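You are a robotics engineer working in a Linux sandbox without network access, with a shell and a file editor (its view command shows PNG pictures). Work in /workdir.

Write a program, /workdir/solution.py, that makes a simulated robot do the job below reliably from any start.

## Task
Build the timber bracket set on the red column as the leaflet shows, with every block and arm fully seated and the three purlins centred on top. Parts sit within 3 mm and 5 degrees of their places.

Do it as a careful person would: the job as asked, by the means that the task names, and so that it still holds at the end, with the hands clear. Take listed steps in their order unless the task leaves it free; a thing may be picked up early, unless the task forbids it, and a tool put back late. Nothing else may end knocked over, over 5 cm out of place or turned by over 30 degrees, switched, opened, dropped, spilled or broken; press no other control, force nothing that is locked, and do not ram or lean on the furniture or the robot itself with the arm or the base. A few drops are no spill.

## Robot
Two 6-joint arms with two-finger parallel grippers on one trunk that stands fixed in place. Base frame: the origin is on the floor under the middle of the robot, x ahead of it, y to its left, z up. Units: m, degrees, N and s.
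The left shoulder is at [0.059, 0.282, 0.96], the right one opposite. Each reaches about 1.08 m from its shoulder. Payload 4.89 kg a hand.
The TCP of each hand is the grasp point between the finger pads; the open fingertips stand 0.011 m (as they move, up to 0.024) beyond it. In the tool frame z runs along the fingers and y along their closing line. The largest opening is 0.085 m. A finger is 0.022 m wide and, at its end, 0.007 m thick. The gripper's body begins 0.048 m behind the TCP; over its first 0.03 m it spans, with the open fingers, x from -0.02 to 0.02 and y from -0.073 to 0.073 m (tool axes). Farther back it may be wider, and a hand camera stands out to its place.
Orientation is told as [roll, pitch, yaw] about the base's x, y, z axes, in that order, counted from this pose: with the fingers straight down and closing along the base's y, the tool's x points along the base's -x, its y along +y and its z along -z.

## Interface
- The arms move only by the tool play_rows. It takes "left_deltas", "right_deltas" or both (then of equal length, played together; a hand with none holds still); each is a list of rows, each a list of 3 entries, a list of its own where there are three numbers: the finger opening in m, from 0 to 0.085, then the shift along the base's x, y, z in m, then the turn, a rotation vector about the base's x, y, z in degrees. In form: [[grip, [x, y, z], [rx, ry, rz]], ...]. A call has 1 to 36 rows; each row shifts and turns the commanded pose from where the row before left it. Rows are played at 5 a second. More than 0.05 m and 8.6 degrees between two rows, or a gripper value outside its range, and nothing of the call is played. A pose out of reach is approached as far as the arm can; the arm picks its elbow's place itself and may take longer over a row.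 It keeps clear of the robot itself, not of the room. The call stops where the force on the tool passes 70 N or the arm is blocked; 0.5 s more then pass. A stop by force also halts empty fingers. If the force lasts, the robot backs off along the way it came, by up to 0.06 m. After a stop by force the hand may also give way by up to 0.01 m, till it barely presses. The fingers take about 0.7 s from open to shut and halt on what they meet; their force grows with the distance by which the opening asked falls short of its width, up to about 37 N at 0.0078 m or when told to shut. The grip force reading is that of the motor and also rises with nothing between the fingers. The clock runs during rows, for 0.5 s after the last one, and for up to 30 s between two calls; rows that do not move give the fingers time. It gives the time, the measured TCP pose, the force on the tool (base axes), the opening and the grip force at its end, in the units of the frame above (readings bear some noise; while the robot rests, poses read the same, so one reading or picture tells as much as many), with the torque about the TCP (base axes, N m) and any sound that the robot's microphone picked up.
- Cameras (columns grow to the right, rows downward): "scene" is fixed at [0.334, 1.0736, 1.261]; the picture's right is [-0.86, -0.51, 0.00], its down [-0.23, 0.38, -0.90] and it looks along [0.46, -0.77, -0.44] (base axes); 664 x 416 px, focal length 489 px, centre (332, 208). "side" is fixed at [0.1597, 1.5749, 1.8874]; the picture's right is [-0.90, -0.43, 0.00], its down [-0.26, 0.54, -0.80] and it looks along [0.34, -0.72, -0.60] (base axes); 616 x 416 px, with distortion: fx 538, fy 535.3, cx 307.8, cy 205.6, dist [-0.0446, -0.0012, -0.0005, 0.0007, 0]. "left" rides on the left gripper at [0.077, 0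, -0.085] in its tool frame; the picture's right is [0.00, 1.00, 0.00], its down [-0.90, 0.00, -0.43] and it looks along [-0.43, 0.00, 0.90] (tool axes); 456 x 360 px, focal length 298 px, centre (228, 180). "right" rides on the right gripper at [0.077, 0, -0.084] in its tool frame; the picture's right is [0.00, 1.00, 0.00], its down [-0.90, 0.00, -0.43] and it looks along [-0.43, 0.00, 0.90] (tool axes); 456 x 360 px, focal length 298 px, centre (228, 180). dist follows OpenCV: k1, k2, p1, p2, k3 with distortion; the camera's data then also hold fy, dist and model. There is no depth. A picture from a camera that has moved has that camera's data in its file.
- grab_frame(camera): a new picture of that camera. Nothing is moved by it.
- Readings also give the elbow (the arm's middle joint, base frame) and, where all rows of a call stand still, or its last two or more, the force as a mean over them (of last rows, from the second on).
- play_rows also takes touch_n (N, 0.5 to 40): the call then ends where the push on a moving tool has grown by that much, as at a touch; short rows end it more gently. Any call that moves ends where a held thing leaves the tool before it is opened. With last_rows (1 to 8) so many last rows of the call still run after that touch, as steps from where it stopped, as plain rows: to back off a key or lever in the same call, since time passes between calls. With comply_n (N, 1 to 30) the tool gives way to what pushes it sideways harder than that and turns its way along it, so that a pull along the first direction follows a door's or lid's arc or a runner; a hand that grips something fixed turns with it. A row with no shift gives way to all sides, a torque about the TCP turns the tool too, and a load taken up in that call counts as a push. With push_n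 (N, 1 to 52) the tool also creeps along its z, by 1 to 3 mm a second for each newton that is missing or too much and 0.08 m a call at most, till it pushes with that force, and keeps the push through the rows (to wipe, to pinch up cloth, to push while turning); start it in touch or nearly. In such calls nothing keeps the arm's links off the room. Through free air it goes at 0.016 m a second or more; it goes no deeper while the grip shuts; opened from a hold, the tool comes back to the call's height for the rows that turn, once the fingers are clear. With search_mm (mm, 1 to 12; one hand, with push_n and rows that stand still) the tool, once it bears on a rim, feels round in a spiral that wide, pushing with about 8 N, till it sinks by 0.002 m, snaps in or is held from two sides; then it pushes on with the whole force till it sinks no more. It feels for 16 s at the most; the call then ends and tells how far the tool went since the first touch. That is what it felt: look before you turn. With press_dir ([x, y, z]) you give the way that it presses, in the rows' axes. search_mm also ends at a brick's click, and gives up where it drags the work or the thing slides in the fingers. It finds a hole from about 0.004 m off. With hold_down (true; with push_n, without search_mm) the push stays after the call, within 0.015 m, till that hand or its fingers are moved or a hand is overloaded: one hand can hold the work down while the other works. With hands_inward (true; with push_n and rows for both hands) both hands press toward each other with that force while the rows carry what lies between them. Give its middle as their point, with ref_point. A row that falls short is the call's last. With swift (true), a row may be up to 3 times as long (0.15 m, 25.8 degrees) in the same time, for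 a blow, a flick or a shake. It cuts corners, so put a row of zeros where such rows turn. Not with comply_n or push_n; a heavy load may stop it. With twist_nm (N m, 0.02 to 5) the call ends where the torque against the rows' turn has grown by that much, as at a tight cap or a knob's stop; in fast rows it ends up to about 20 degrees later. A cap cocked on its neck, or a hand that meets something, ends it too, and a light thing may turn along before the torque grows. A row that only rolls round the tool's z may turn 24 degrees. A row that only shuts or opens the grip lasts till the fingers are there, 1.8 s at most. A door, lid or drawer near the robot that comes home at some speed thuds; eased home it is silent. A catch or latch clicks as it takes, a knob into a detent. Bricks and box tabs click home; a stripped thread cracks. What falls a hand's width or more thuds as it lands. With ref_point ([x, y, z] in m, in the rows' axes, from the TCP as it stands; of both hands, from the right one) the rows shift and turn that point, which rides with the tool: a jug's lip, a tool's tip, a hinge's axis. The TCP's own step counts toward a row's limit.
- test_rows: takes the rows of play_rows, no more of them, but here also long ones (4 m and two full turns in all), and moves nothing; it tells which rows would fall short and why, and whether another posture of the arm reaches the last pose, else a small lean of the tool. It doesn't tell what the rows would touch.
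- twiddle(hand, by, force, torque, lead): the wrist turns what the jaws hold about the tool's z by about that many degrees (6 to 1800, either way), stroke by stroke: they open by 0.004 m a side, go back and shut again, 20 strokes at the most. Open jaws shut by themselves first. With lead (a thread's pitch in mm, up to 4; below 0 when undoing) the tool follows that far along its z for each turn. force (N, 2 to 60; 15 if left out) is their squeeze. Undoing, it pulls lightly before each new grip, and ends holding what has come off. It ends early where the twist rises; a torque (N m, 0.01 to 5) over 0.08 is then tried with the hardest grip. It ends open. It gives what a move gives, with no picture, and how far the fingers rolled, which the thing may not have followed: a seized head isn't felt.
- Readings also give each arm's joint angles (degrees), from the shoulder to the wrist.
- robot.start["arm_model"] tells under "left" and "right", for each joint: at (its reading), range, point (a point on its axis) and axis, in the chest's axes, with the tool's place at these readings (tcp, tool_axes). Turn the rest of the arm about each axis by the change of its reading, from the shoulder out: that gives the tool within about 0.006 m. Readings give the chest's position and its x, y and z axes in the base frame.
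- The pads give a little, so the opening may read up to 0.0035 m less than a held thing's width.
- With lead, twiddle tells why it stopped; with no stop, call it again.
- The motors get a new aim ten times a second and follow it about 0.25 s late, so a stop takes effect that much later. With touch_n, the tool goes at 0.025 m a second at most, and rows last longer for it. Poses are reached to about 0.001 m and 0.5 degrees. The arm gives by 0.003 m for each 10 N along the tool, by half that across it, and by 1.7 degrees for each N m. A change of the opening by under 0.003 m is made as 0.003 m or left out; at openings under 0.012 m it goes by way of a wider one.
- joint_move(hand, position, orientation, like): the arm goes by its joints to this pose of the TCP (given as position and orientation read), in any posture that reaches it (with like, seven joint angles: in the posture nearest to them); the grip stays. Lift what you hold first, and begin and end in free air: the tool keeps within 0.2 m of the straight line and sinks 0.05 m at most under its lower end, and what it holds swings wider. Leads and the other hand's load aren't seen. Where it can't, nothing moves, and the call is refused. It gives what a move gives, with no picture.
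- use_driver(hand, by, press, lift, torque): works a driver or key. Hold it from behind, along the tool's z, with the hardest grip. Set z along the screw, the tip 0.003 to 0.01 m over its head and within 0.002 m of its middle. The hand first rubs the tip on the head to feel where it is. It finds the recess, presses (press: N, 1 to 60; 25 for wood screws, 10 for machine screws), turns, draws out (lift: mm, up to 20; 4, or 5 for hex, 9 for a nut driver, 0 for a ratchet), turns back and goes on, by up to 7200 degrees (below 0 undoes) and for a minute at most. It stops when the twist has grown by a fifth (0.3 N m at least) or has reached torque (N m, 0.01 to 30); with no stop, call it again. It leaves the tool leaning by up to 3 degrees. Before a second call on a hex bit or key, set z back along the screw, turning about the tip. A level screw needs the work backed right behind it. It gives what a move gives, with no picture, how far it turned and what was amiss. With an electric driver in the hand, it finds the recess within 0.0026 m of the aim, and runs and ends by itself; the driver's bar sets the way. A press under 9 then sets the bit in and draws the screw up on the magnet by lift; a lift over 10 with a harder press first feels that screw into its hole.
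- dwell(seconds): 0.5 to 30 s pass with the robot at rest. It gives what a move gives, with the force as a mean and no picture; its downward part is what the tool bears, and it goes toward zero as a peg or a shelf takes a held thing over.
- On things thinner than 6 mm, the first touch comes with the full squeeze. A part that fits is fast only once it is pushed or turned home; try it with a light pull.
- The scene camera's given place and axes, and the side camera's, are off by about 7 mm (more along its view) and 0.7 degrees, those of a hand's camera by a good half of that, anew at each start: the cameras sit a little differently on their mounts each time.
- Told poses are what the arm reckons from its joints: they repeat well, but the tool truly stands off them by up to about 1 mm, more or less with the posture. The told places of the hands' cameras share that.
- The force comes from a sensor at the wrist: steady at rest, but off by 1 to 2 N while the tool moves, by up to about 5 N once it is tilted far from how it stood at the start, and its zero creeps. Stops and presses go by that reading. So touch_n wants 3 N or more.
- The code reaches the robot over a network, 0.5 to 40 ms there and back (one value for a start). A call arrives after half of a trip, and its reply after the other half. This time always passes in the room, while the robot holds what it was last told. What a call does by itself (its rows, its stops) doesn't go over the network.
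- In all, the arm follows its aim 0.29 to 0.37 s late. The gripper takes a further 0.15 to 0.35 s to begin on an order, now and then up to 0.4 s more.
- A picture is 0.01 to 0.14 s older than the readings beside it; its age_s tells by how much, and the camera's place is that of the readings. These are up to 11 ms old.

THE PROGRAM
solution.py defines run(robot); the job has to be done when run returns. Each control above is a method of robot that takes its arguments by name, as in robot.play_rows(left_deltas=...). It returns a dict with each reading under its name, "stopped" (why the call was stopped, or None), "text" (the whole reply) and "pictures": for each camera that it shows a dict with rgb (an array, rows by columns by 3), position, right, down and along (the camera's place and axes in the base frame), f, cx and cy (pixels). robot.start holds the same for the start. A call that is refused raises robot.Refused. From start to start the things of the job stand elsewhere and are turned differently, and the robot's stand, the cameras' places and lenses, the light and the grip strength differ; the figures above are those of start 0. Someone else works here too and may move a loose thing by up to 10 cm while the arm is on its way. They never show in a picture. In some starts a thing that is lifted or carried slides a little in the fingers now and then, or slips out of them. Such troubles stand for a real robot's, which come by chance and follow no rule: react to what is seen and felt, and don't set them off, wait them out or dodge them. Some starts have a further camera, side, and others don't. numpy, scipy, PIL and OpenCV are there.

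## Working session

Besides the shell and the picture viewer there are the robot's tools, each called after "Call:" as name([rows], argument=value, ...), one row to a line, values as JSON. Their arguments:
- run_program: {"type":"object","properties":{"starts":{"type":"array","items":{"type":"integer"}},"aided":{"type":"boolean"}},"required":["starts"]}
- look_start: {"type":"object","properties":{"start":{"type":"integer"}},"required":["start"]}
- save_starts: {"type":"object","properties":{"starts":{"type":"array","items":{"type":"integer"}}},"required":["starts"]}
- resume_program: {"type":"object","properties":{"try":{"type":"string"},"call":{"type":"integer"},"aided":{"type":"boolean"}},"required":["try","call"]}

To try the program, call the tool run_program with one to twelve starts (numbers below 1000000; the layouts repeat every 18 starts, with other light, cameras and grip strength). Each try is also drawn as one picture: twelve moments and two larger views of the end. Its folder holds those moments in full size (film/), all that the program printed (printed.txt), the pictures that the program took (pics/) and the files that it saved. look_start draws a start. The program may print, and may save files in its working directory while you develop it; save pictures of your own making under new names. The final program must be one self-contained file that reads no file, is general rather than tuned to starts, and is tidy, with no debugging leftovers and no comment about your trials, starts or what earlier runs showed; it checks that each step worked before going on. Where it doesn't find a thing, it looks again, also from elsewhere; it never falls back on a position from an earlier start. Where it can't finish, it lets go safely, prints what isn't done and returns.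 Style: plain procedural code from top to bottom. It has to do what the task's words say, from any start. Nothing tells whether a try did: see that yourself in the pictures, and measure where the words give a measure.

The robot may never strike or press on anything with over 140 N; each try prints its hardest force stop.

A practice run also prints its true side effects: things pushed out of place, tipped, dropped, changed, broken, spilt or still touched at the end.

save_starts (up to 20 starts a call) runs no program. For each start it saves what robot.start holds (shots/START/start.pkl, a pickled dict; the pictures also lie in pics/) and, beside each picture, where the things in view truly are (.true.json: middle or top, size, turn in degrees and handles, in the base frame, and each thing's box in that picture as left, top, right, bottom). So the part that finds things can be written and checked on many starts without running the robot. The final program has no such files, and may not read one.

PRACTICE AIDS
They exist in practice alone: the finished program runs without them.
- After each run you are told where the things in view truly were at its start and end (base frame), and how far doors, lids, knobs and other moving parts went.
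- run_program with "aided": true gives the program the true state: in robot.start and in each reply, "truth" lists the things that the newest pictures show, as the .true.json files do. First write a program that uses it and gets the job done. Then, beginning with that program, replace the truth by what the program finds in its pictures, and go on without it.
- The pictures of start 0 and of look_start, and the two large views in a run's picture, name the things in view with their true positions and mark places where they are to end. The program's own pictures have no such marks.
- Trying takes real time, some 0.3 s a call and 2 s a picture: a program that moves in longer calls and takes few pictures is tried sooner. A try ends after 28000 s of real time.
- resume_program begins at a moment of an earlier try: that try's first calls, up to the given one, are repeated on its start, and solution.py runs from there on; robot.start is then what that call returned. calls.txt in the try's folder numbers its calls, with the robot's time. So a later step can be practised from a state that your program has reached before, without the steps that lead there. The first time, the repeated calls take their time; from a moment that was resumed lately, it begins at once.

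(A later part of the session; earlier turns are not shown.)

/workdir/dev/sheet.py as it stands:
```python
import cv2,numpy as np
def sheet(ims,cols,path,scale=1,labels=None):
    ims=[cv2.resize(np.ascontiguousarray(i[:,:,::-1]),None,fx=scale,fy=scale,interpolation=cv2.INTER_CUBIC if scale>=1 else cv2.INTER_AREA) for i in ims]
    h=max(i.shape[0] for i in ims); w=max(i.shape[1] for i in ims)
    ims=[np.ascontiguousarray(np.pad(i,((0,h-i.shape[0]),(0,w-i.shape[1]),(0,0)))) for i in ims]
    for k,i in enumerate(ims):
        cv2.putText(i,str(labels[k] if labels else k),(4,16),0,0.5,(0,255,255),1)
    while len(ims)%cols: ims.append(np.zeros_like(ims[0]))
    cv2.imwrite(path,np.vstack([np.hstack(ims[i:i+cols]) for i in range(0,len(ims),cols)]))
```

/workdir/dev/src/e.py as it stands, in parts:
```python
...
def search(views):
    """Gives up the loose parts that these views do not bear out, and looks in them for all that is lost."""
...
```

```bash
cd /workdir/dev; cat > forces.py <<'E'
import re,sys,glob,collections,numpy as np
np.set_printoptions(precision=1,suppress=True,linewidth=200)
D=collections.defaultdict(list)
for f in sorted(glob.glob(f'/workdir/runs/{sys.argv[1]}_start*/dev.txt')):
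    st=None; first=False
    for l in open(f):
        if m:=re.search(r'STEP (\d+)',l): st=int(m[1]); first=True; cur=None
        if 'LOWER FAILED' in l: first=False
        if m:=re.search(r'play (\w+) (\w+) \d+ \[(.*?)\] err \S+ F \[(.*?)\]',l):
            F=np.array(m[4].split(),float); P=np.array(m[3].split(),float)
            if m[2]=='line_up': F0,P0=F,P; cur=None
            if m[2]=='lower' and first:
                if cur is None: cur=[]; D[st].append((m[1][0],cur))
                cur.append(np.r_[F-F0,(P-P0)[:2]])
for st in sorted(D):
    a=np.array([c[0] for h,c in D[st]]); b=np.array([c[-1] for h,c in D[st]])
    print(st,''.join(h for h,c in D[st]),'first F',a.mean(0)[:3],'sd',a.std(0)[:3],'| last F',b.mean(0)[:3],'sd',b.std(0)[:3],'| d',a.mean(0)[3:],a.std(0)[3:])
E
python3 forces.py 015
```

```text
0 llllllllllll first F [ 0.  -0.2  0.3] sd [0.3 0.4 0.3] | last F [ 0.1 -0.1  0.2] sd [0.4 0.2 0.5] | d [-0.  -0.1] [0.1 0.2]
1 lrllllrllrll first F [0.3 0.2 0.1] sd [0.4 0.5 0.4] | last F [ 0.3 -0.   0.4] sd [0.4 0.4 0.7] | d [ 0.  -0.1] [0.2 0.1]
2 rlrlrrrlrllrl first F [ 0.1 -0.   0.1] sd [0.3 0.4 0.3] | last F [ 0.  -0.1  0.5] sd [0.2 0.4 0.6] | d [0.1 0. ] [0.2 0.1]
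3 lrlrllllrllr first F [0.1 0.3 0.3] sd [0.2 0.6 0.6] | last F [-0.1  0.1  0.3] sd [0.3 0.5 0.4] | d [0. 0.] [0.1 0.2]
4 lrrrlllrllrr first F [-0. -0.  0.] sd [0.5 0.5 0.5] | last F [ 0.1 -0.   0.1] sd [0.4 0.7 0.5] | d [ 0.1 -0. ] [0.1 0.2]
5 lllrrrrlllrllrrllr first F [-0.1 -0.1  0. ] sd [2.6 0.4 3.7] | last F [-0.2 -0.1 -0.1] sd [2.6 0.5 3.6] | d [0.1 0. ] [0.2 0.2]
6 rrrrrlrrlrr first F [-0.   0.   0.2] sd [0.4 0.4 0.2] | last F [0.1 0.2 0.3] sd [0.4 0.3 0.5] | d [-0.  0.] [0.2 0.2]
7 lllrlllllll first F [-0.2  0.1  0.1] sd [0.5 0.4 0.3] | last F [-0.2  0.   0.3] sd [0.3 0.5 0.5] | d [ 0.1 -0. ] [0.2 0.2]
8 rrlrrllrlll first F [-0.1  0.1  0.1] sd [0.3 0.3 0.3] | last F [-0.1  0.   0.4] sd [0.3 0.3 0.5] | d [ 0. -0.] [0.1 0.2]
9 lllllllllll first F [-0.   0.   0.2] sd [0.3 0.3 0.3] | last F [-0.1 -0.1  0.5] sd [0.2 0.3 0.5] | d [ 0.1 -0.1] [0.2 0.1]
10 lllllllllllr first F [ 0.1 -0.1  0.1] sd [0.4 0.4 0.4] | last F [ 0.3 -0.1  0.8] sd [0.7 0.5 0.9] | d [-0.  -0.1] [0.2 0.2]
11 lllrrllllll first F [-0.2  0.2  0.3] sd [0.2 0.3 0.3] | last F [0.2 0.5 0.6] sd [0.3 0.8 0.8] | d [ 0.1 -0. ] [0.1 0.1]
12 llllrrrlrll first F [0.  0.  0.1] sd [0.4 0.3 0.6] | last F [-0.1  0.   0.1] sd [0.4 0.4 0.4] | d [0.  0.1] [0.2 0.1]
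13 lrrrrrrrrlr first F [-0.2 -0.   0.4] sd [0.6 0.3 0.4] | last F [-0.  -0.5  0.8] sd [0.6 0.8 0.7] | d [ 0.1 -0.1] [0.3 0.2]
14 rrlrrrlrrrr first F [0.1 0.  0.3] sd [0.4 0.3 0.5] | last F [0.2 0.2 0.4] sd [0.4 0.3 0.5] | d [-0. -0.] [0.2 0.1]
15 lrrrllllrrr first F [-0.1  0.5  0.8] sd [0.4 0.7 1. ] | last F [-0.1  0.3  0.7] sd [0.6 1.1 1.2] | d [0.1 0.1] [0.2 0.2]
16 rrrlrrrrrrrr first F [ 0.2 -0.3  0.7] sd [0.4 0.4 0.9] | last F [ 0.1 -0.7  1.2] sd [0.4 1.  1.4] | d [-0.1 -0. ] [0.2 0.1]
17 lllllllllll first F [ 0.   0.1 -0. ] sd [0.3 0.4 0.4] | last F [0.2 0.2 0.6] sd [0.3 0.5 0.9] | d [0.1 0. ] [0.3 0.2]
18 lllllllllll first F [-0.1 -0.   0. ] sd [0.3 0.5 0.2] | last F [-0.1  0.   0.4] sd [0.2 0.4 0.9] | d [ 0.1 -0.1] [0.2 0.2]
19 lrllllllllll first F [0.1 0.1 0.3] sd [0.1 0.3 0.4] | last F [-0.1  0.1  0.4] sd [0.3 0.3 0.6] | d [ 0.1 -0.1] [0.2 0.1]
```

```bash
cd /workdir; for s in 0 1 2 3 4 5 6 7 9 10 11; do awk -v s=$s '/ STEP /{st=$4} st==5 && /PICK/{printf "\n%s %s %s %s:", s, $(NF-6),$(NF-5),$(NF-4)} st==5 && /play .* lower/{x=$0; sub(/.* lower 1 \[/,"",x); split(x,a," "); sub(/.*F \[/,"",x); sub(/\].*/,"",x); if(n++<4) printf " (%s| %s)", a[1], x}' runs/015_start$s/dev.txt; done | tr -s ' '; echo; grep -n -A12 "STEP 5" runs/015_start3/dev.txt | grep look | head -3;  grep -n -B12 "LOWER FAILED" runs/015_start3/dev.txt | head -14 | cut -c1-140
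```

```text
0 left t18 o4: (882.2| 2.2 0.6 1.5) (883.3| 1.9 0.3 1.7) (882.| 3. 0.6 2.1) (882.6| 2.9 0.9 2.2)
0 left t18 o4:
0 left t18 o4:
1 right t30 o4:
1 right t18 o4: (870.6| 1. 1.2 3.4) (869.4| 1.3 1.3 2.1)
2 right t18 o4: (821.9| 0.3 -0.3 0. ) (821.9| 0.8 -0.4 1. )
3 left t18 o4: (831.7| 1. -0.2 2.6) (832.5| 0.8 -0.1 2. ) (831.6| 0.8 0. 2.3) (832.2| 0.8 -0.6 2.7)
3 left t18 o4:
4 left t30 o14:
4 left t18 o4: (881.8| 0.7 -0.1 2.1) (882.7| -0.2 -0.2 1.1) (882.1| 2.1 0. 2.6) (882.7| 1.9 -0.1 3. )
5 right t30 o4: (868.4| 0. 0.3 1.4) (868.8| 0.2 0.3 1.5) (867.4| 0.2 0.3 0.8) (867.9| 0. 0.2 1.1)
6 left t18 o4: (831.9| -0.7 0.9 0.6) (833.1| -0.4 1.3 0.8) (831.8| -0.3 1.1 1. ) (833.| -0.5 0.9 0.3)
7 left t18 o4: (830.8| -0.2 0.8 -0.5) (830.9| -0.1 0.9 -0.3)
9 right t18 o4: (820.9| 1.1 -0.5 0.2) (821.| 0.6 -1. 0.2)
10 right t18 o4: (820.3| 1.8 0.8 2.4) (820.4| 0.9 1.1 1.3)
11 right t18 o4: (822.3| -0.6 0.7 0.1) (822.3| -1. 0.5 0.5)
351-[234 378] look 96 pick sway [-0.23 -0.15 -0.17 -0.03  0.07  0.07]
357-[240 393] look 97 insert sway [ 0.32 -0.01 -0.05 -0.02  0.19  0.06]
573-[346 521] look 147 pick sway [-0.12  0.26 -0.21 -0.01  0.02 -0.09]
421-[270 423] look 112 line_up sway [ 0.11 -0.02  0.03 -0.03  0.17  0.05]
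422-[270 423]      cross slo held  sup 0.87 size 152 surp   0.2 [ 0.03 -0.04  0.07 -0.11 -0.04 -0.03]
423-[270 423]    held [-0.83  0.45 -1.63] -1.6 off seat [-0.06  0.08 10.32  0.1  -0.31 -0.09] sag 0.17
424-[271 425] play left lower 1 [831.7 170.7 886.9] err 0.4 F [ 1.  -0.2  2.6] w 38.1 
425-[272 425] look 113 lower sway [ 0.28 -0.08  0.01 -0.02  0.17  0.05]
426-[272 425]      cross slo held  sup 0.86 size 152 surp   0.4 [-0.02 -0.08  0.12 -0.16 -0.02 -0.03]
427-[272 425]    held [-0.8   0.43 -1.59] -1.6 off seat [ 0.48  0.23  4.95 -0.03 -0.41  0.11] sag 0.20
428-[273 427] play left lower 1 [832.5 170.6 885.3] err 2.7 F [ 0.8 -0.1  2. ] w 38.1 stopped in row 5 (left hand): the force on the tool ch
429-[274 427] look 114 lower sway [ 0.35  0.01 -0.01 -0.03  0.16  0.06]
430-[274 427]      bearing b built sup 0.70 size 192 surp   3.7 [-0.29 -0.16 -0.11 -0.35 -0.29  0.07]
431-[274 427]      cross slo held  sup 0.86 size 152 surp   0.3 [-0.02 -0.05  0.1  -0.12 -0.01 -0.03]
432-[274 427]    held [-0.78  0.4  -1.57] -1.6 off seat [ 1.45  0.39  3.37 -0.16 -0.14  0.5 ] sag 0.18
433:[274 427] LOWER FAILED
--
```

```bash
cd /workdir/dev; python3 - <<'E'
import cv2,numpy as np
from sheet import sheet
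ims=[cv2.imread(f'/workdir/runs/015_start3/ov/{n}.jpg')[...,::-1] for n in (112,114)]
sheet(ims,2,'a.png',.85,[112,114])
E
```

```text
(no output)
```

View /workdir/dev/a.png

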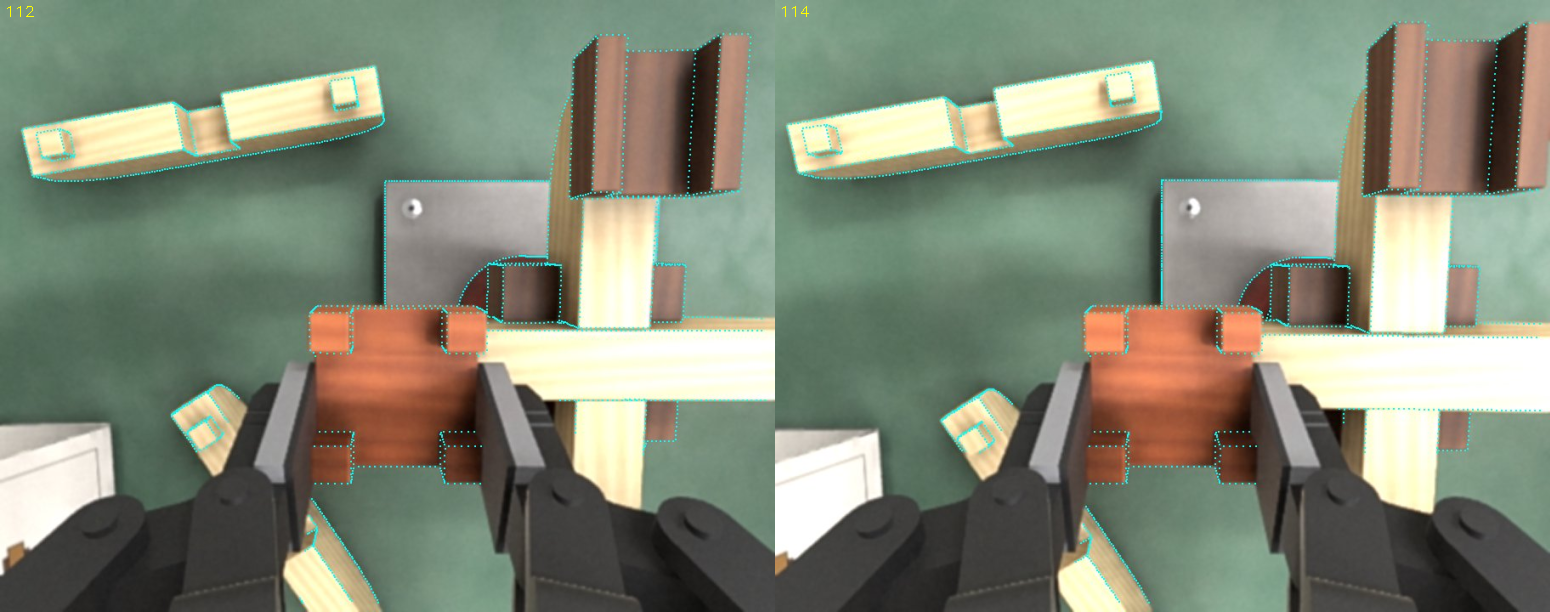

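```bash
cd /workdir; ls; ls dev dev/src runs | head -100; wc -l dev/src/*.py; cat dev/mk.sh
```

```text
dev
pics
runs
shots
solution.py
start0
dev:
a.png
all0.png
all1.png
all2.png
b.png
base.py
c.png
col.py
exp2.pkl
fake.py
fit.pkl
fitgeo.py
forces.py
geo.pkl
geo.py
mk.sh
o1.txt
o2.txt
off.py
q.py
sheet.py
src
src_v1
t1.py
t10.py
t11.py
t2.py
t3.py
t4.py
t5.py
t6.py
t7.py
t8.py
t9.py
t_grip.py
truecam.py
w0.pkl
w1.pkl
w10.pkl
w11.pkl
w12.pkl
w13.pkl
w14.pkl
w15.pkl
w2.pkl
w3.pkl
w4.pkl
w5.pkl
w6.pkl
w7.pkl
w8.pkl
w9.pkl

dev/src:
a.py
b.py
c.py
collect.py
d.py
e.py
z.py

runs:
002_start3
003_start0
004_start0
005_start0
006_start0
007_start0
008_start0
009_start0
009_start1
009_start2
009_start3
010_start10
010_start11
010_start12
010_start13
010_start14
010_start15
010_start4
010_start5
010_start6
010_start7
010_start8
010_start9
011_start0
012_start0
013_start0
014_start12
014_start3
014_start9
015_start0
015_start1
015_start10
015_start11
015_start2
015_start3
015_start4
  222 dev/src/a.py
  366 dev/src/b.py
  198 dev/src/c.py
   59 dev/src/collect.py
  272 dev/src/d.py
  444 dev/src/e.py
   81 dev/src/z.py
 1642 total
#!/bin/bash
cd /workdir/dev/src; cat a.py b.py c.py d.py e.py > /workdir/solution.py
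[ "$1" = final ] || cat z.py >> /workdir/solution.py
[ -n "$2" ] && echo "$2" >> /workdir/solution.py
python3 -m py_compile /workdir/solution.py; rm -rf /workdir/__pycache__
```

```bash
cd /workdir; cat dev/src/a.py
```

```text
"""Builds the timber bracket set on the red column, in the leaflet's order.

All parts are found and followed in the hand cameras by fitting their edges. Each part is
held just over its joint, lined up by pictures and then lowered without pressing on the
loose stack. Lengths are in mm, angles in degrees; a pose is a 4 x 4 matrix in the base frame.
"""
from functools import cache
from itertools import islice, product
from types import SimpleNamespace

import cv2
import numpy as np
from scipy.linalg import block_diag
from scipy.spatial import ConvexHull, cKDTree
from scipy.spatial.distance import cdist
from scipy.spatial.transform import Rotation

SIDE = {"left": 1, "right": -1}
DOWN = np.diag([-1.0, 1.0, -1.0])
RAD = np.pi / 180
world = SimpleNamespace()


class Trouble(Exception):
    """A step that did not work."""


# ---------------------------------------------------------------- poses

def turn(x=0, y=0, z=0):
    return Rotation.from_euler("xyz", [x, y, z], degrees=True).as_matrix()


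def frame(rotation=np.eye(3), place=(0, 0, 0)):
    pose = np.eye(4)
    pose[:3, :3], pose[:3, 3] = rotation, place
    return pose


def inverse(pose):
    return frame(pose[:3, :3].T, -pose[:3, :3].T @ pose[:3, 3])


def apply(pose, points):
    return points @ pose[:3, :3].T + pose[:3, 3]


def moved(pose, change):
    """The pose shifted by change[:3] and turned about its own origin by the vector change[3:]."""
    spin = cv2.Rodrigues(np.asarray(change[3:], float) * RAD)[0]
    return frame(spin @ pose[:3, :3], pose[:3, 3] + change[:3])


def difference(goal, pose):
    """The change that moves pose to goal."""
    spin = Rotation.from_matrix(goal[:3, :3] @ pose[:3, :3].T).as_rotvec(degrees=True)
    return np.r_[goal[:3, 3] - pose[:3, 3], spin]


def raised(pose, height):
    return frame(pose[:3, :3], pose[:3, 3] + [0, 0, height])


def yaw_of(pose):
    return np.arctan2(pose[1, 0], pose[0, 0]) / RAD


def wrap(angle, period=360):
    return (angle + period / 2) % period - period / 2


def unit(vectors):
    return vectors / np.maximum(np.linalg.norm(vectors, axis=-1, keepdims=True), 1e-9)


# ---------------------------------------------------------------- shapes
# A shape is a list of convex pieces. Its origin is the middle of its underside, and x runs
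# along its length or its slot.

def box(x0, x1, y0, y1, z0, z1):
    return np.array([[x, y, z] for x in (x0, x1) for y in (y0, y1) for z in (z0, z1)], float)


def lattice(low, high):
    axes = [np.linspace(a, b, int((b - a) / 7) + 2) for a, b in zip(low, high)]
    return np.stack(np.meshgrid(*axes), -1).reshape(-1, 3)


def bar(profile):
    return np.array([[x, y, z] for x, z in profile for y in (-10, 10)], float)


def both_ends(*pieces):
    return [piece * [end, 1, 1] for piece in pieces for end in (1, -1)]


def arm_shape(half, tenon, notch_up):
    curve = [(half - 34 + 34 * np.sin(a), 18.5 * (1 - np.cos(a))) for a in np.linspace(0, np.pi / 2, 9)]
    web = box(-10.3, 10.3, -10, 10, 0, 15) + [0, 0, 0 if notch_up else 15]
    return [web] + both_ends(bar([(10.3, 30), (10.3, 0), *curve, (half, 30)]),
                             box(tenon - 5, tenon + 5, -5, 5, 30, 37))


def block_shape(half, foot, waist, floor, height, crossed):
    body = np.vstack([box(-foot, foot, -foot, foot, 0, 0), box(-half, half, -half, half, waist, floor)])
    ear = box(10.3 if crossed else -half, half, 10.3, half, floor, height)
    ears = [ear, ear * [1, -1, 1]]
    return [body] + (both_ends(*ears) if crossed else ears)


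def beam_shape():
    beak = bar([(72.3, 0), (95, 0), (115, 16.5), (103, 30), (72.3, 30)])
    return [box(-72.3, 72.3, -10, 10, 15, 30)] + both_ends(beak, box(10.3, 51.7, -10, 10, 0, 15))


def column_shape():
    drum = np.array([[r * np.cos(a), r * np.sin(a), z] for a in np.arange(40) * np.pi / 20
                     for r, z in ((30, 11), (30, 52), (27, 60))])
    return [box(-65, 65, -65, 65, 0, 11), drum, box(-9, 9, -9, 9, 60, 71)]


SHAPES = {
    "column": column_shape(),
    "cap block": block_shape(28, 20, 15, 24, 39, True),
    "bearing block": block_shape(17, 12.5, 9, 14, 23, False),
    "cross slotted block": block_shape(19, 14, 9, 14, 23, True),
    "short arm": arm_shape(77, 62, True),
    "crossing arm": arm_shape(77, 62, False),
    "long arm": arm_shape(135, 120, True),
    "beam": beam_shape(),
    "short purlin": [box(-95, 95, -10, 10, 0, 20)],
    "long purlin": [box(-150, 150, -10, 10, 0, 20)],
}

# The leaflet's order: the kind, its x, y, z and yaw on the column, and how deep its joint is.
STEPS = [
    ("cap block", 0, 0, 60, 0, 11),
    ("short arm", 0, 0, 84, 90, 15),
    ("crossing arm", 0, 0, 84, 0, 30),
    *[("bearing block", 0, y, 114, 90, 7) for y in (62, -62)],
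    *[("cross slotted block", x, 0, 114, 0, 7) for x in (62, -62)],
    *[("short arm", x, 0, 128, 90, 9) for x in (62, -62)],
    ("long arm", 0, 0, 128, 90, 9),
    ("beam", 0, 0, 128, 0, 30),
    *[("bearing block", end * x, end * y, 158, 90, 7) for x, y in ((62, 62), (62, -62), (0, 120)) for end in (1, -1)],
    *[("short purlin", x, 0, 172, 90, 9) for x in (62, -62)],
    ("long purlin", 0, 0, 172, 90, 9),
]


def solid_of(pieces):
    """The bounding planes of all pieces, and where each piece's planes begin."""
    planes = [np.unique(ConvexHull(piece).equations.round(5) + 0.0, axis=0) for piece in pieces]
    return SimpleNamespace(planes=np.vstack(planes), corners=np.vstack(pieces),
                           starts=np.cumsum([0] + [len(p) for p in planes[:-1]]))


def inside(solid, points):
    depth = points @ solid.planes[:, :3].T + solid.planes[:, 3]
    return (np.maximum.reduceat(depth, solid.starts, axis=-1) < 1e-3).any(-1)


def model_of(pieces):
    """A shape with points along its edges, for pictures, and through its body, for clearance."""
    model, samples = solid_of(pieces), []
    for piece in pieces:
        hull = ConvexHull(piece)
        for face, neighbours in enumerate(hull.neighbors):
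            for other in neighbours[neighbours > face]:
                normals = hull.equations[[face, other], :3]
                if normals[0] @ normals[1] < 0.99999:
                    a, b = piece[np.intersect1d(hull.simplices[face], hull.simplices[other])]
                    count = max(1, int(np.linalg.norm(b - a) / 1.3))
                    samples += [[a + (b - a) * (k + 0.5) / count, unit(b - a), *normals] for k in range(count)]
    point, along, one, two = np.array(samples).transpose(1, 0, 2)
    angles = (np.arange(36)[:, None] + 0.5) * 10 * RAD
    ring = one[:, None] * np.cos(angles) + np.cross(along, one)[:, None] * np.sin(angles)
    filled = inside(model, point[:, None] + 0.1 * ring).sum(1)
    smooth = (one * two).sum(1) > 0.93
    keep = np.where(smooth, filled <= 19, (filled < 36) & (filled != 18))
    model.edges = [part[keep] for part in (point, along, one, two, smooth)]
    model.low, model.high = model.corners.min(0), model.corners.max(0)
    grid = lattice(model.low, model.high)
    model.body = np.vstack([grid[inside(model, grid)], point[keep][::4], model.corners])
    return model


MODELS = {kind: model_of(pieces) for kind, pieces in SHAPES.items()}


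@cache
def likenesses(kind):
    """The turns about its own middle that leave a part looking the same."""
    middle = frame(place=(MODELS[kind].low + MODELS[kind].high) / 2)
    yaws = range(0, 360, 90 if kind in ("cap block", "cross slotted block") else 180)
    rolls = range(0, 360, 90 if "purlin" in kind else 360)
    return [middle @ frame(turn(x=roll, z=yaw)) @ inverse(middle) for yaw in yaws for roll in rolls]


def lies_of(kind):
    """The ways in which a part can lie on the bench, upright first."""
    if "purlin" in kind:
        return [np.eye(3)]
    lies = [turn(x=roll) for roll in ((0, 90, 62, 180) if "block" in kind else (0, 90, 180))]
    return lies + ([turn(y=90), turn(y=62)] if kind == "bearing block" else [])


def fingertip(opening):
    """How far the fingertips stand beyond the TCP."""
    return 24 - 13 * (opening / 85) ** 2


@cache
def gripper_boxes(opening):
    """Fingers, knuckles, body and camera in the tool frame, as (lowest, highest) corners."""
    half, tip = opening / 2, fingertip(opening)
    finger = [((-11, half, tip - 12), (11, half + 7.5, tip)),
              ((-11.5, half, tip - 40), (11.5, half + 13, tip - 12)),
              ((-15, half, tip - 62), (15, half + 29, tip - 39)),
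              ((-20, half - 4, -110), (20, max(62, half + 31), -43))]
    mirrored = [((a[0], -b[1], a[2]), (b[0], -a[1], b[2])) for a, b in finger]
    return np.array(finger + mirrored + [((-39, -42, -250), (39, 42, -66)), ((38, -17, -122), (97, 17, -76))])
```

```bash
cd /workdir; cat dev/src/b.py
```

```text
# ---------------------------------------------------------------- pictures

def tcp(hand):
    place = 1000 * np.array(world.reply[hand + "_position"])
    return frame(turn(*world.reply[hand + "_orientation"]) @ DOWN, place)


def opening_of(hand):
    return 1000 * world.reply[hand + "_grip_width"]


def view_of(hand, picture):
    """A picture with its edge strength in eight directions, and the fingers that stand in it."""
    image = cv2.GaussianBlur(picture["rgb"].astype(np.float32), (0, 0), 0.6)
    dx, dy = (cv2.Sobel(image, -1, a, 1 - a) / 8 for a in (1, 0))
    slopes = np.array([np.linalg.norm(dx * np.cos(a) + dy * np.sin(a), axis=2)
                       for a in np.arange(8, dtype=np.float32) * np.float32(np.pi / 8)])
    strong = 5 + 2 * np.median(slopes[0])
    edges = np.clip((slopes - 1.5 * np.roll(slopes, 4, 0)) / strong, 0, 1)
    fingers = [box(a[0] - 1, b[0] + 1, a[1] - 0.3, b[1] + 0.3, a[2], b[2] + 1)
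               for a, b in gripper_boxes(opening_of(hand))[:8]]
    return SimpleNamespace(hand=hand, tool=tcp(hand), image=image, edges=edges, strong=strong, f=picture["f"],
                           centre=np.array([picture["cx"], picture["cy"]]) - 0.5,
                           size=np.array(image.shape[1::-1]), fingers=solid_of(fingers), colours=None)


def snapshot(hand):
    return view_of(hand, world.robot.grab_frame(camera=hand)["pictures"][hand])


def camera_of(view):
    arm = world.arms[view.hand]
    return moved(view.tool, arm.sway) @ arm.eye


def pixels(view, points):
    """Where points, given in the camera's frame, fall in the picture."""
    return view.f * points[..., :2] / np.maximum(points[..., 2:], 1) + view.centre


def in_picture(view, spots, border=5):
    return ((spots > border) & (spots < view.size - 1 - border)).all(-1)


def hidden(view, points, blockers):
    """Which of the camera-frame points lie behind a blocker, a (solid, pose in that frame)."""
    covered = np.zeros(len(points), bool)
    spots, length = pixels(view, points), np.linalg.norm(points, axis=1)
    for solid, pose in blockers:
        outline = pixels(view, apply(pose, solid.corners))
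        near = np.flatnonzero(~covered & ((spots > outline.min(0)) & (spots < outline.max(0))).all(1))
        normals = solid.planes[:, :3] @ pose[:3, :3].T
        facing = (points[near] / length[near, None]) @ normals.T
        cut = (normals @ pose[:3, 3] - solid.planes[:, 3] - 0.02) / np.where(facing == 0, 1e-9, facing)
        enter = np.maximum.reduceat(np.where(facing < 0, cut, 0), solid.starts, axis=1)
        leave = np.minimum.reduceat(np.where(facing < 0, np.inf, cut), solid.starts, axis=1)
        covered[near] = ((enter < leave) & (enter < length[near, None] - 0.3)).any(1)
    return covered


def blockers_in(view, shown):
    """The fingers and the (kind, camera-frame pose) things shown, as blockers."""
    return [(view.fingers, inverse(world.arms[view.hand].eye))] + [(MODELS[k], pose) for k, pose in shown]


def trace(view, points, along):
    """The pixels of camera-frame edge points, and the edges' normals in the picture."""
    spots = pixels(view, points)
    return spots, unit(pixels(view, points + 0.1 * along) - spots)[:, ::-1] * [1, -1]


def outlines_of(view, shown, others=()):
    """For each (kind, camera-frame pose), the edge points in sight and how far to trust each."""
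    blockers, outlines = blockers_in(view, [*shown, *others]), []
    for kind, pose in shown:
        point, along, one, two, smooth = MODELS[kind].edges
        sight = inverse(pose)[:3, 3] - point
        front, back = (sight * one).sum(1) > 0, (sight * two).sum(1) > 0
        seen = apply(pose, point)
        keep = np.flatnonzero(np.where(smooth, front != back, front | back) & (seen[:, 2] > 25)
                              & in_picture(view, pixels(view, seen)))
        keep = keep[~hidden(view, seen[keep], blockers)]
        spots, normals = trace(view, seen[keep], along[keep] @ pose[:3, :3].T)
        outward = pixels(view, apply(pose, point[keep] + 0.1 * (one + two)[keep])) - spots
        outlines.append(SimpleNamespace(
            point=point[keep], along=along[keep], spots=spots, normals=normals,
            rim=(front != back)[keep] * np.sign((outward * normals).sum(1)),
            span=np.minimum(1, 0.13 * view.f / seen[keep, 2] * 4)))
    spots, normals = np.vstack([o.spots for o in outlines]), np.vstack([o.normals for o in outlines])
    clear = np.ones(len(spots))
    pairs = cKDTree(spots).query_pairs(3.2, output_type="ndarray").T
    for a, b in (pairs, pairs[::-1]):
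        clear[a[np.abs(((spots[b] - spots[a]) * normals[a]).sum(1)) > 0.5]] = 0.1
    for outline, part in zip(outlines, np.split(clear, np.cumsum([len(o.spots) for o in outlines]))):
        outline.clear = part
    return outlines


def directions(normals):
    return np.round(np.arctan2(normals[:, 1], normals[:, 0]) * 8 / np.pi).astype(int) % 8


def best_shift(view, outline, reach):
    """The shift in pixels that lays an outline best on the picture's edges, and how well."""
    every = slice(None, None, 1 + len(outline.spots) // 300)
    shifts = np.mgrid[-reach:reach + 1, -reach:reach + 1].reshape(2, -1).T
    at = np.clip(np.round(outline.spots[every]).astype(int)[:, None] + shifts, 0, view.size - 1)
    match = view.edges[directions(outline.normals[every])[:, None], at[..., 1], at[..., 0]].mean(0)
    match -= 0.0005 * np.linalg.norm(shifts, axis=1)
    return shifts[match.argmax()], match.max()


def hunt(sights, pose, doubt):
    """Searches far round a pose, within the covariance doubt, for the best match in these (view, outline) sights."""
    random, changes = np.random.default_rng(0), np.zeros((1, 6))
    for scale, blur in ((1, 4), (0.35, 2.5), (0.12, 1.3), (0.04, 0.6)):
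        tries = random.choice(changes, 3000) + scale * random.multivariate_normal(np.zeros(6), doubt, 3000)
        changes = np.vstack([changes, tries])
        spins = Rotation.from_rotvec(changes[:, 3:], degrees=True).as_matrix() @ pose[:3, :3]
        match = -0.002 * len(sights) * (changes @ np.linalg.pinv(doubt, 1e-6) * changes).sum(1)
        for view, outline in sights:
            every = slice(None, None, 1 + len(outline.spots) // 150)
            points = outline.point[every] @ spins.transpose(0, 2, 1) + pose[:3, 3] + changes[:, None, :3]
            spots = pixels(view, apply(inverse(camera_of(view)), points))
            at = np.clip(np.round(spots).astype(int), 0, view.size - 1)
            edges = np.array([cv2.GaussianBlur(layer, (0, 0), blur) for layer in view.edges]) * max(1, blur)
            strength = edges[directions(outline.normals[every]), at[..., 1], at[..., 0]]
            match += np.where(in_picture(view, spots, 0), np.minimum(strength, 1), 0.3).mean(1)
        changes = changes[np.argsort(-match)[:40]]
    return moved(pose, changes[0])


def nearest_edges(view, spots, normals, reach):
    """For each spot the distance along its normal to the likeliest edge, and that edge's strength."""
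    steps = np.arange(-reach - 1.5, reach + 1.6, 0.5)
    line = spots[:, None] + normals[:, None] * steps[:, None]
    beside = normals[:, None, ::-1] * [1, -1]
    profile = sum(cv2.remap(view.image, (line + k * beside).astype(np.float32), None, cv2.INTER_CUBIC,
                            borderMode=cv2.BORDER_REPLICATE) for k in (-1, 0, 1)) / 3
    slope = np.linalg.norm(profile[:, 2:] - profile[:, :-2], axis=2)
    before, peak, after, steps = slope[:, :-2], slope[:, 1:-1], slope[:, 2:], steps[2:-2]
    merit = np.sqrt(peak) * ((peak > before) & (peak >= after)) * np.exp(-(steps / reach) ** 2)
    best = np.arange(len(spots)), merit.argmax(1)
    bend = np.minimum(before[best] - 2 * peak[best] + after[best], -1e-6)
    offset = steps[best[1]] + np.clip(0.25 * (before[best] - after[best]) / bend, -0.5, 0.5)
    return offset, np.minimum(peak[best] / view.strong, 1) ** 2 * (merit[best] > 0)


def fit(view, outline, pose, doubt):
    """Moves a pose, within the covariance doubt, till its outline lies on the picture's edges.

    Gives the fitted pose, the share of the outline that found an edge, and the measurement:
    an information matrix and its pull on the pose that was given.
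    """
    camera = camera_of(view)
    spread = 2.5 * np.sqrt(np.linalg.eigvalsh(doubt[:3, :3])[-1]) * view.f
    reach = int(min(30, spread / np.linalg.norm(pose[:3, 3] - camera[:3, 3])))
    shift = best_shift(view, outline, reach)[0] if reach > 3 else np.zeros(2)
    change = np.zeros(6)
    for search in (4, 4, 3, 2, 2, 2):
        fitted = moved(pose, change)
        local = inverse(camera) @ fitted
        points = apply(local, outline.point)
        spots, normals = trace(view, points, outline.along @ local[:3, :3].T)
        offset, strength = nearest_edges(view, spots + shift, normals, search)
        trust = strength * np.maximum(0, 1 - (offset / search) ** 2) ** 2 / (1 + (3 * offset / search) ** 2)
        slope = np.c_[view.f * normals, -(normals * (spots - view.centre)).sum(1)] / points[:, 2:]
        slope = slope @ camera[:3, :3].T
        rows = np.c_[slope, np.cross(outline.point @ fitted[:3, :3].T, slope) * RAD, outline.rim]
        weighted = rows * (trust * outline.clear * outline.span)[:, None] / 0.6 ** 2
        info, pull = weighted.T @ rows, weighted.T @ (offset + normals @ shift)
        swell = info[:6, 6] / (info[6, 6] + 1 / 0.2 ** 2)  # glare and blur move the whole rim a little
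        info, pull = info[:6, :6] - np.outer(swell, info[6, :6]), pull[:6] - swell * pull[6]
        pull = pull + info @ change
        change = doubt @ np.linalg.solve(np.eye(6) + info @ doubt, pull)
        shift = np.zeros(2)
    floor = np.linalg.inv(np.eye(6) + info * 0.03 ** 2)
    weight = outline.span * (0.4 + 0.6 * outline.clear)
    return SimpleNamespace(pose=moved(pose, change), change=change, info=floor @ info, pull=floor @ pull,
                           outline=outline, doubt=doubt,
                           support=weight @ (strength * (np.abs(offset) < 1)) / weight.sum(), size=weight.sum())


# ---------------------------------------------------------------- what is known
# One covariance holds each camera's place on its hand, each arm's error of the moment (its sway)
# and every thing's pose. A held thing's pose is kept in the tool frame.

def spread_of(*sigmas):
    return np.diag(np.square(sigmas, dtype=float))


MOUNT = spread_of(3, 3, 4, 0.5, 0.5, 0.5)
SWAY = spread_of(0.5, 0.5, 0.4, 0.08, 0.08, 0.08)
ON_BENCH = spread_of(2, 2, 0, 0, 0, 3)
LEEWAY = {"fixed": spread_of(0, 0, 0, 0, 0, 0), "loose": spread_of(1.5, 1.5, 0, 0, 0, 2),
          "built": spread_of(0.6, 0.6, 0.6, 1, 1, 1.5), "held": spread_of(2, 0.2, 2, 0.2, 4, 0.2)}


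def begin(robot):
    world.robot, world.reply, world.arms = robot, robot.start, {}
    entries = (slice(k, k + 6) for k in range(0, 999, 6))
    for hand in SIDE:
        picture = robot.start["pictures"][hand]
        axes = Rotation.from_matrix(np.c_[picture["right"], picture["down"], picture["along"]]).as_matrix()
        world.arms[hand] = SimpleNamespace(
            eye=inverse(tcp(hand)) @ frame(axes, 1000 * np.array(picture["position"])), sway=np.zeros(6),
            eye_entry=next(entries), sway_entry=next(entries), looked_from=tcp(hand), held=None, tint=None)
    world.things = [SimpleNamespace(kind=kind, state="lost", pose=np.eye(4), entry=next(entries))
                    for kind in ["column"] + [step[0] for step in STEPS]]
    world.column, world.bench, world.rise = world.things[0], 740, np.zeros(GRID.shape[:2])
    doubt_all()


def doubt_all():
    world.doubt = block_diag(*[MOUNT, SWAY] * 2, *[ON_BENCH] * len(world.things))
    heights = [thing.entry.start + 2 for thing in world.things]
    world.doubt[np.ix_(heights, heights)] += 4 ** 2


def things(*states):
    return [thing for thing in world.things if thing.state in states]


def standing():
    return things("fixed", "loose", "built")


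def tool_of(hand):
    """Where the tool truly stands."""
    return moved(tcp(hand), world.arms[hand].sway)


def pose_of(thing):
    return tool_of(thing.hand) @ thing.pose if thing.state == "held" else thing.pose


def lever(pose, pivot):
    """The change of a pose that comes with a change of the pivot that carries it."""
    rows = np.eye(6)
    rows[:3, 3:] = np.cross(np.eye(3), pose[:3, 3] - pivot[:3, 3]).T * RAD
    return rows


def axes_of(pose):
    return block_diag(pose[:3, :3], pose[:3, :3])


def restate(thing, state, pose, rows, doubt):
    """Gives a thing a new pose, whose error is rows times all present errors plus a doubt of its own."""
    change = np.eye(len(world.doubt))
    change[thing.entry] = rows
    world.doubt = change @ world.doubt @ change.T
    world.doubt[thing.entry, thing.entry] += doubt
    thing.state, thing.pose = state, pose


def note_standing(thing, state, pose, doubt):
    """Notes that a thing rests at this pose; its height is as well known as the column's."""
    rows = np.zeros((6, len(world.doubt)))
    rows[2, world.column.entry.start + 2] = 1
    if thing.state == "held":
        world.arms[thing.hand].held = None
    restate(thing, state, pose, rows, doubt)


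def note_held(thing, hand, grasp):
    """Notes that a thing is gripped: the pads centre it and lay its sides along themselves."""
    arm, tool = world.arms[hand], tool_of(hand)
    rows = np.zeros((6, len(world.doubt)))
    rows[:, thing.entry], rows[:, arm.sway_entry] = axes_of(tool).T, -axes_of(tool).T @ lever(thing.pose, tool)
    rows[1::2] = 0
    pose, meant = inverse(tool) @ thing.pose, inverse(grasp.tool)
    pose = moved(pose, np.r_[0, 0, 0, np.cross(pose[:3, :3] @ meant[1, :3], [0, 1, 0]) / RAD])
    pose[1, 3] -= apply(pose, grasp.tool[:3, 3])[1]
    restate(thing, "held", pose, rows, spread_of(0.6, 0.2, 0.2, 0.2, 0.3, 0.25))
    arm.held, thing.hand, thing.grasp = thing, hand, grasp


def measure(view, slack=0):
    """Fits every thing in sight; slack widens the search while the cameras' mounts are unsure."""
    arm = world.arms[view.hand]
    travel = difference(view.tool, arm.looked_from)
    kept = 0.97 * np.exp(-np.linalg.norm(travel[:3]) / 400 - np.linalg.norm(travel[3:]) / 200)
    arm.sway, arm.looked_from = kept * arm.sway, view.tool
    world.doubt[arm.sway_entry] *= kept
    world.doubt[:, arm.sway_entry] *= kept
    world.doubt[arm.sway_entry, arm.sway_entry] += (1 - kept ** 2) * SWAY
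    camera, fits = camera_of(view), []
    near = [t for t in world.things if t is arm.held
            or t.state not in ("held", "lost") and np.linalg.norm(t.pose[:3, 3] - camera[:3, 3]) < 520]
    shown = [(thing.kind, inverse(camera) @ pose_of(thing)) for thing in near]
    for thing, outline in zip(near, outlines_of(view, shown) if near else []):
        if outline.span.sum() < 20:
            continue
        pose, rows = pose_of(thing), np.zeros((6, len(world.doubt)))
        rows[:, arm.eye_entry] = -lever(pose, camera) @ axes_of(camera)
        if thing is arm.held:
            rows[:, thing.entry] = axes_of(view.tool)
        else:
            rows[:, thing.entry], rows[:, arm.sway_entry] = np.eye(6), -lever(pose, view.tool)
        doubt, leeway = rows @ world.doubt @ rows.T, rows[:, thing.entry] @ LEEWAY[thing.state] @ rows[:, thing.entry].T
        found = fit(view, outline, pose, doubt + leeway + spread_of(slack, slack, slack, 0, 0, 0))
        unmoved = doubt @ np.linalg.solve(np.eye(6) + found.info @ doubt, found.pull)
        found.thing, found.rows, found.surprise = thing, rows, found.pull @ (found.change - unmoved)
        fits.append(found)
    return fits


def learn(fits):
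    """Brings all estimates in line with these fits of one picture."""
    if not fits:
        return
    info, pull = sum(f.rows.T @ f.info @ f.rows for f in fits), sum(f.rows.T @ f.pull for f in fits)
    doubt = np.linalg.solve(np.eye(len(info)) + world.doubt @ info, world.doubt)
    world.doubt = (doubt + doubt.T) / 2
    change = world.doubt @ pull
    for arm in world.arms.values():
        arm.eye, arm.sway = arm.eye @ moved(np.eye(4), change[arm.eye_entry]), arm.sway + change[arm.sway_entry]
    for thing in world.things:
        thing.pose = moved(thing.pose, change[thing.entry])
    world.bench = world.column.pose[2, 3]


def outline_of(view, kind, pose, others):
    """The outline of a part at this pose, as far as the fingers and these other things leave it in sight."""
    local = inverse(camera_of(view))
    return outlines_of(view, [(kind, local @ pose)], [(t.kind, local @ pose_of(t)) for t in others])[0]


def relocate(view, found, fits):
    """Searches for a part that has slid in the fingers or been displaced on the stack. Tells whether it had."""
    thing, pose, tool = found.thing, pose_of(found.thing), tool_of(view.hand)
    slide = lever(pose, tool @ frame(place=(0, 0, 10))) @ axes_of(tool)
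    doubt = slide @ spread_of(5, 0, 6, 0, 12, 0) @ slide.T if thing.state == "held" else spread_of(3, 3, 3, 4, 4, 4)
    pose = hunt([(view, found.outline)], pose, doubt)
    outline = outline_of(view, thing.kind, pose, [other.thing for other in fits if other is not found])
    if outline.span.sum() < 40:
        return False
    again = fit(view, outline, pose, found.doubt)
    if again.support < max(0.72, found.support + (0.04 if thing.state == "held" else 0.15)):
        return False
    thing.pose = inverse(tool) @ again.pose if thing.state == "held" else again.pose
    world.doubt[thing.entry, thing.entry] += LEEWAY[thing.state]
    return True


def look(hand):
    """Takes a picture and learns from it. Gives the fits of the things in sight."""
    view = snapshot(hand)
    fits = measure(view)
    for state, enough in (("held", 0.85), ("built", 0.7)):
        if sum(relocate(view, f, fits) for f in fits if f.thing.state == state and f.support < enough and f.size > 50):
            fits = measure(view)
    good = [found for found in fits if found.support > 0.6]
    for found in good:
        if found.surprise > 25:
            world.doubt[found.thing.entry, found.thing.entry] += LEEWAY[found.thing.state]
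    learn(good)
    return fits


def seen(thing, fits):
    """The thing's fit, if the picture bears it out."""
    return next((found for found in fits if found.thing is thing and found.support > 0.6), None)
```

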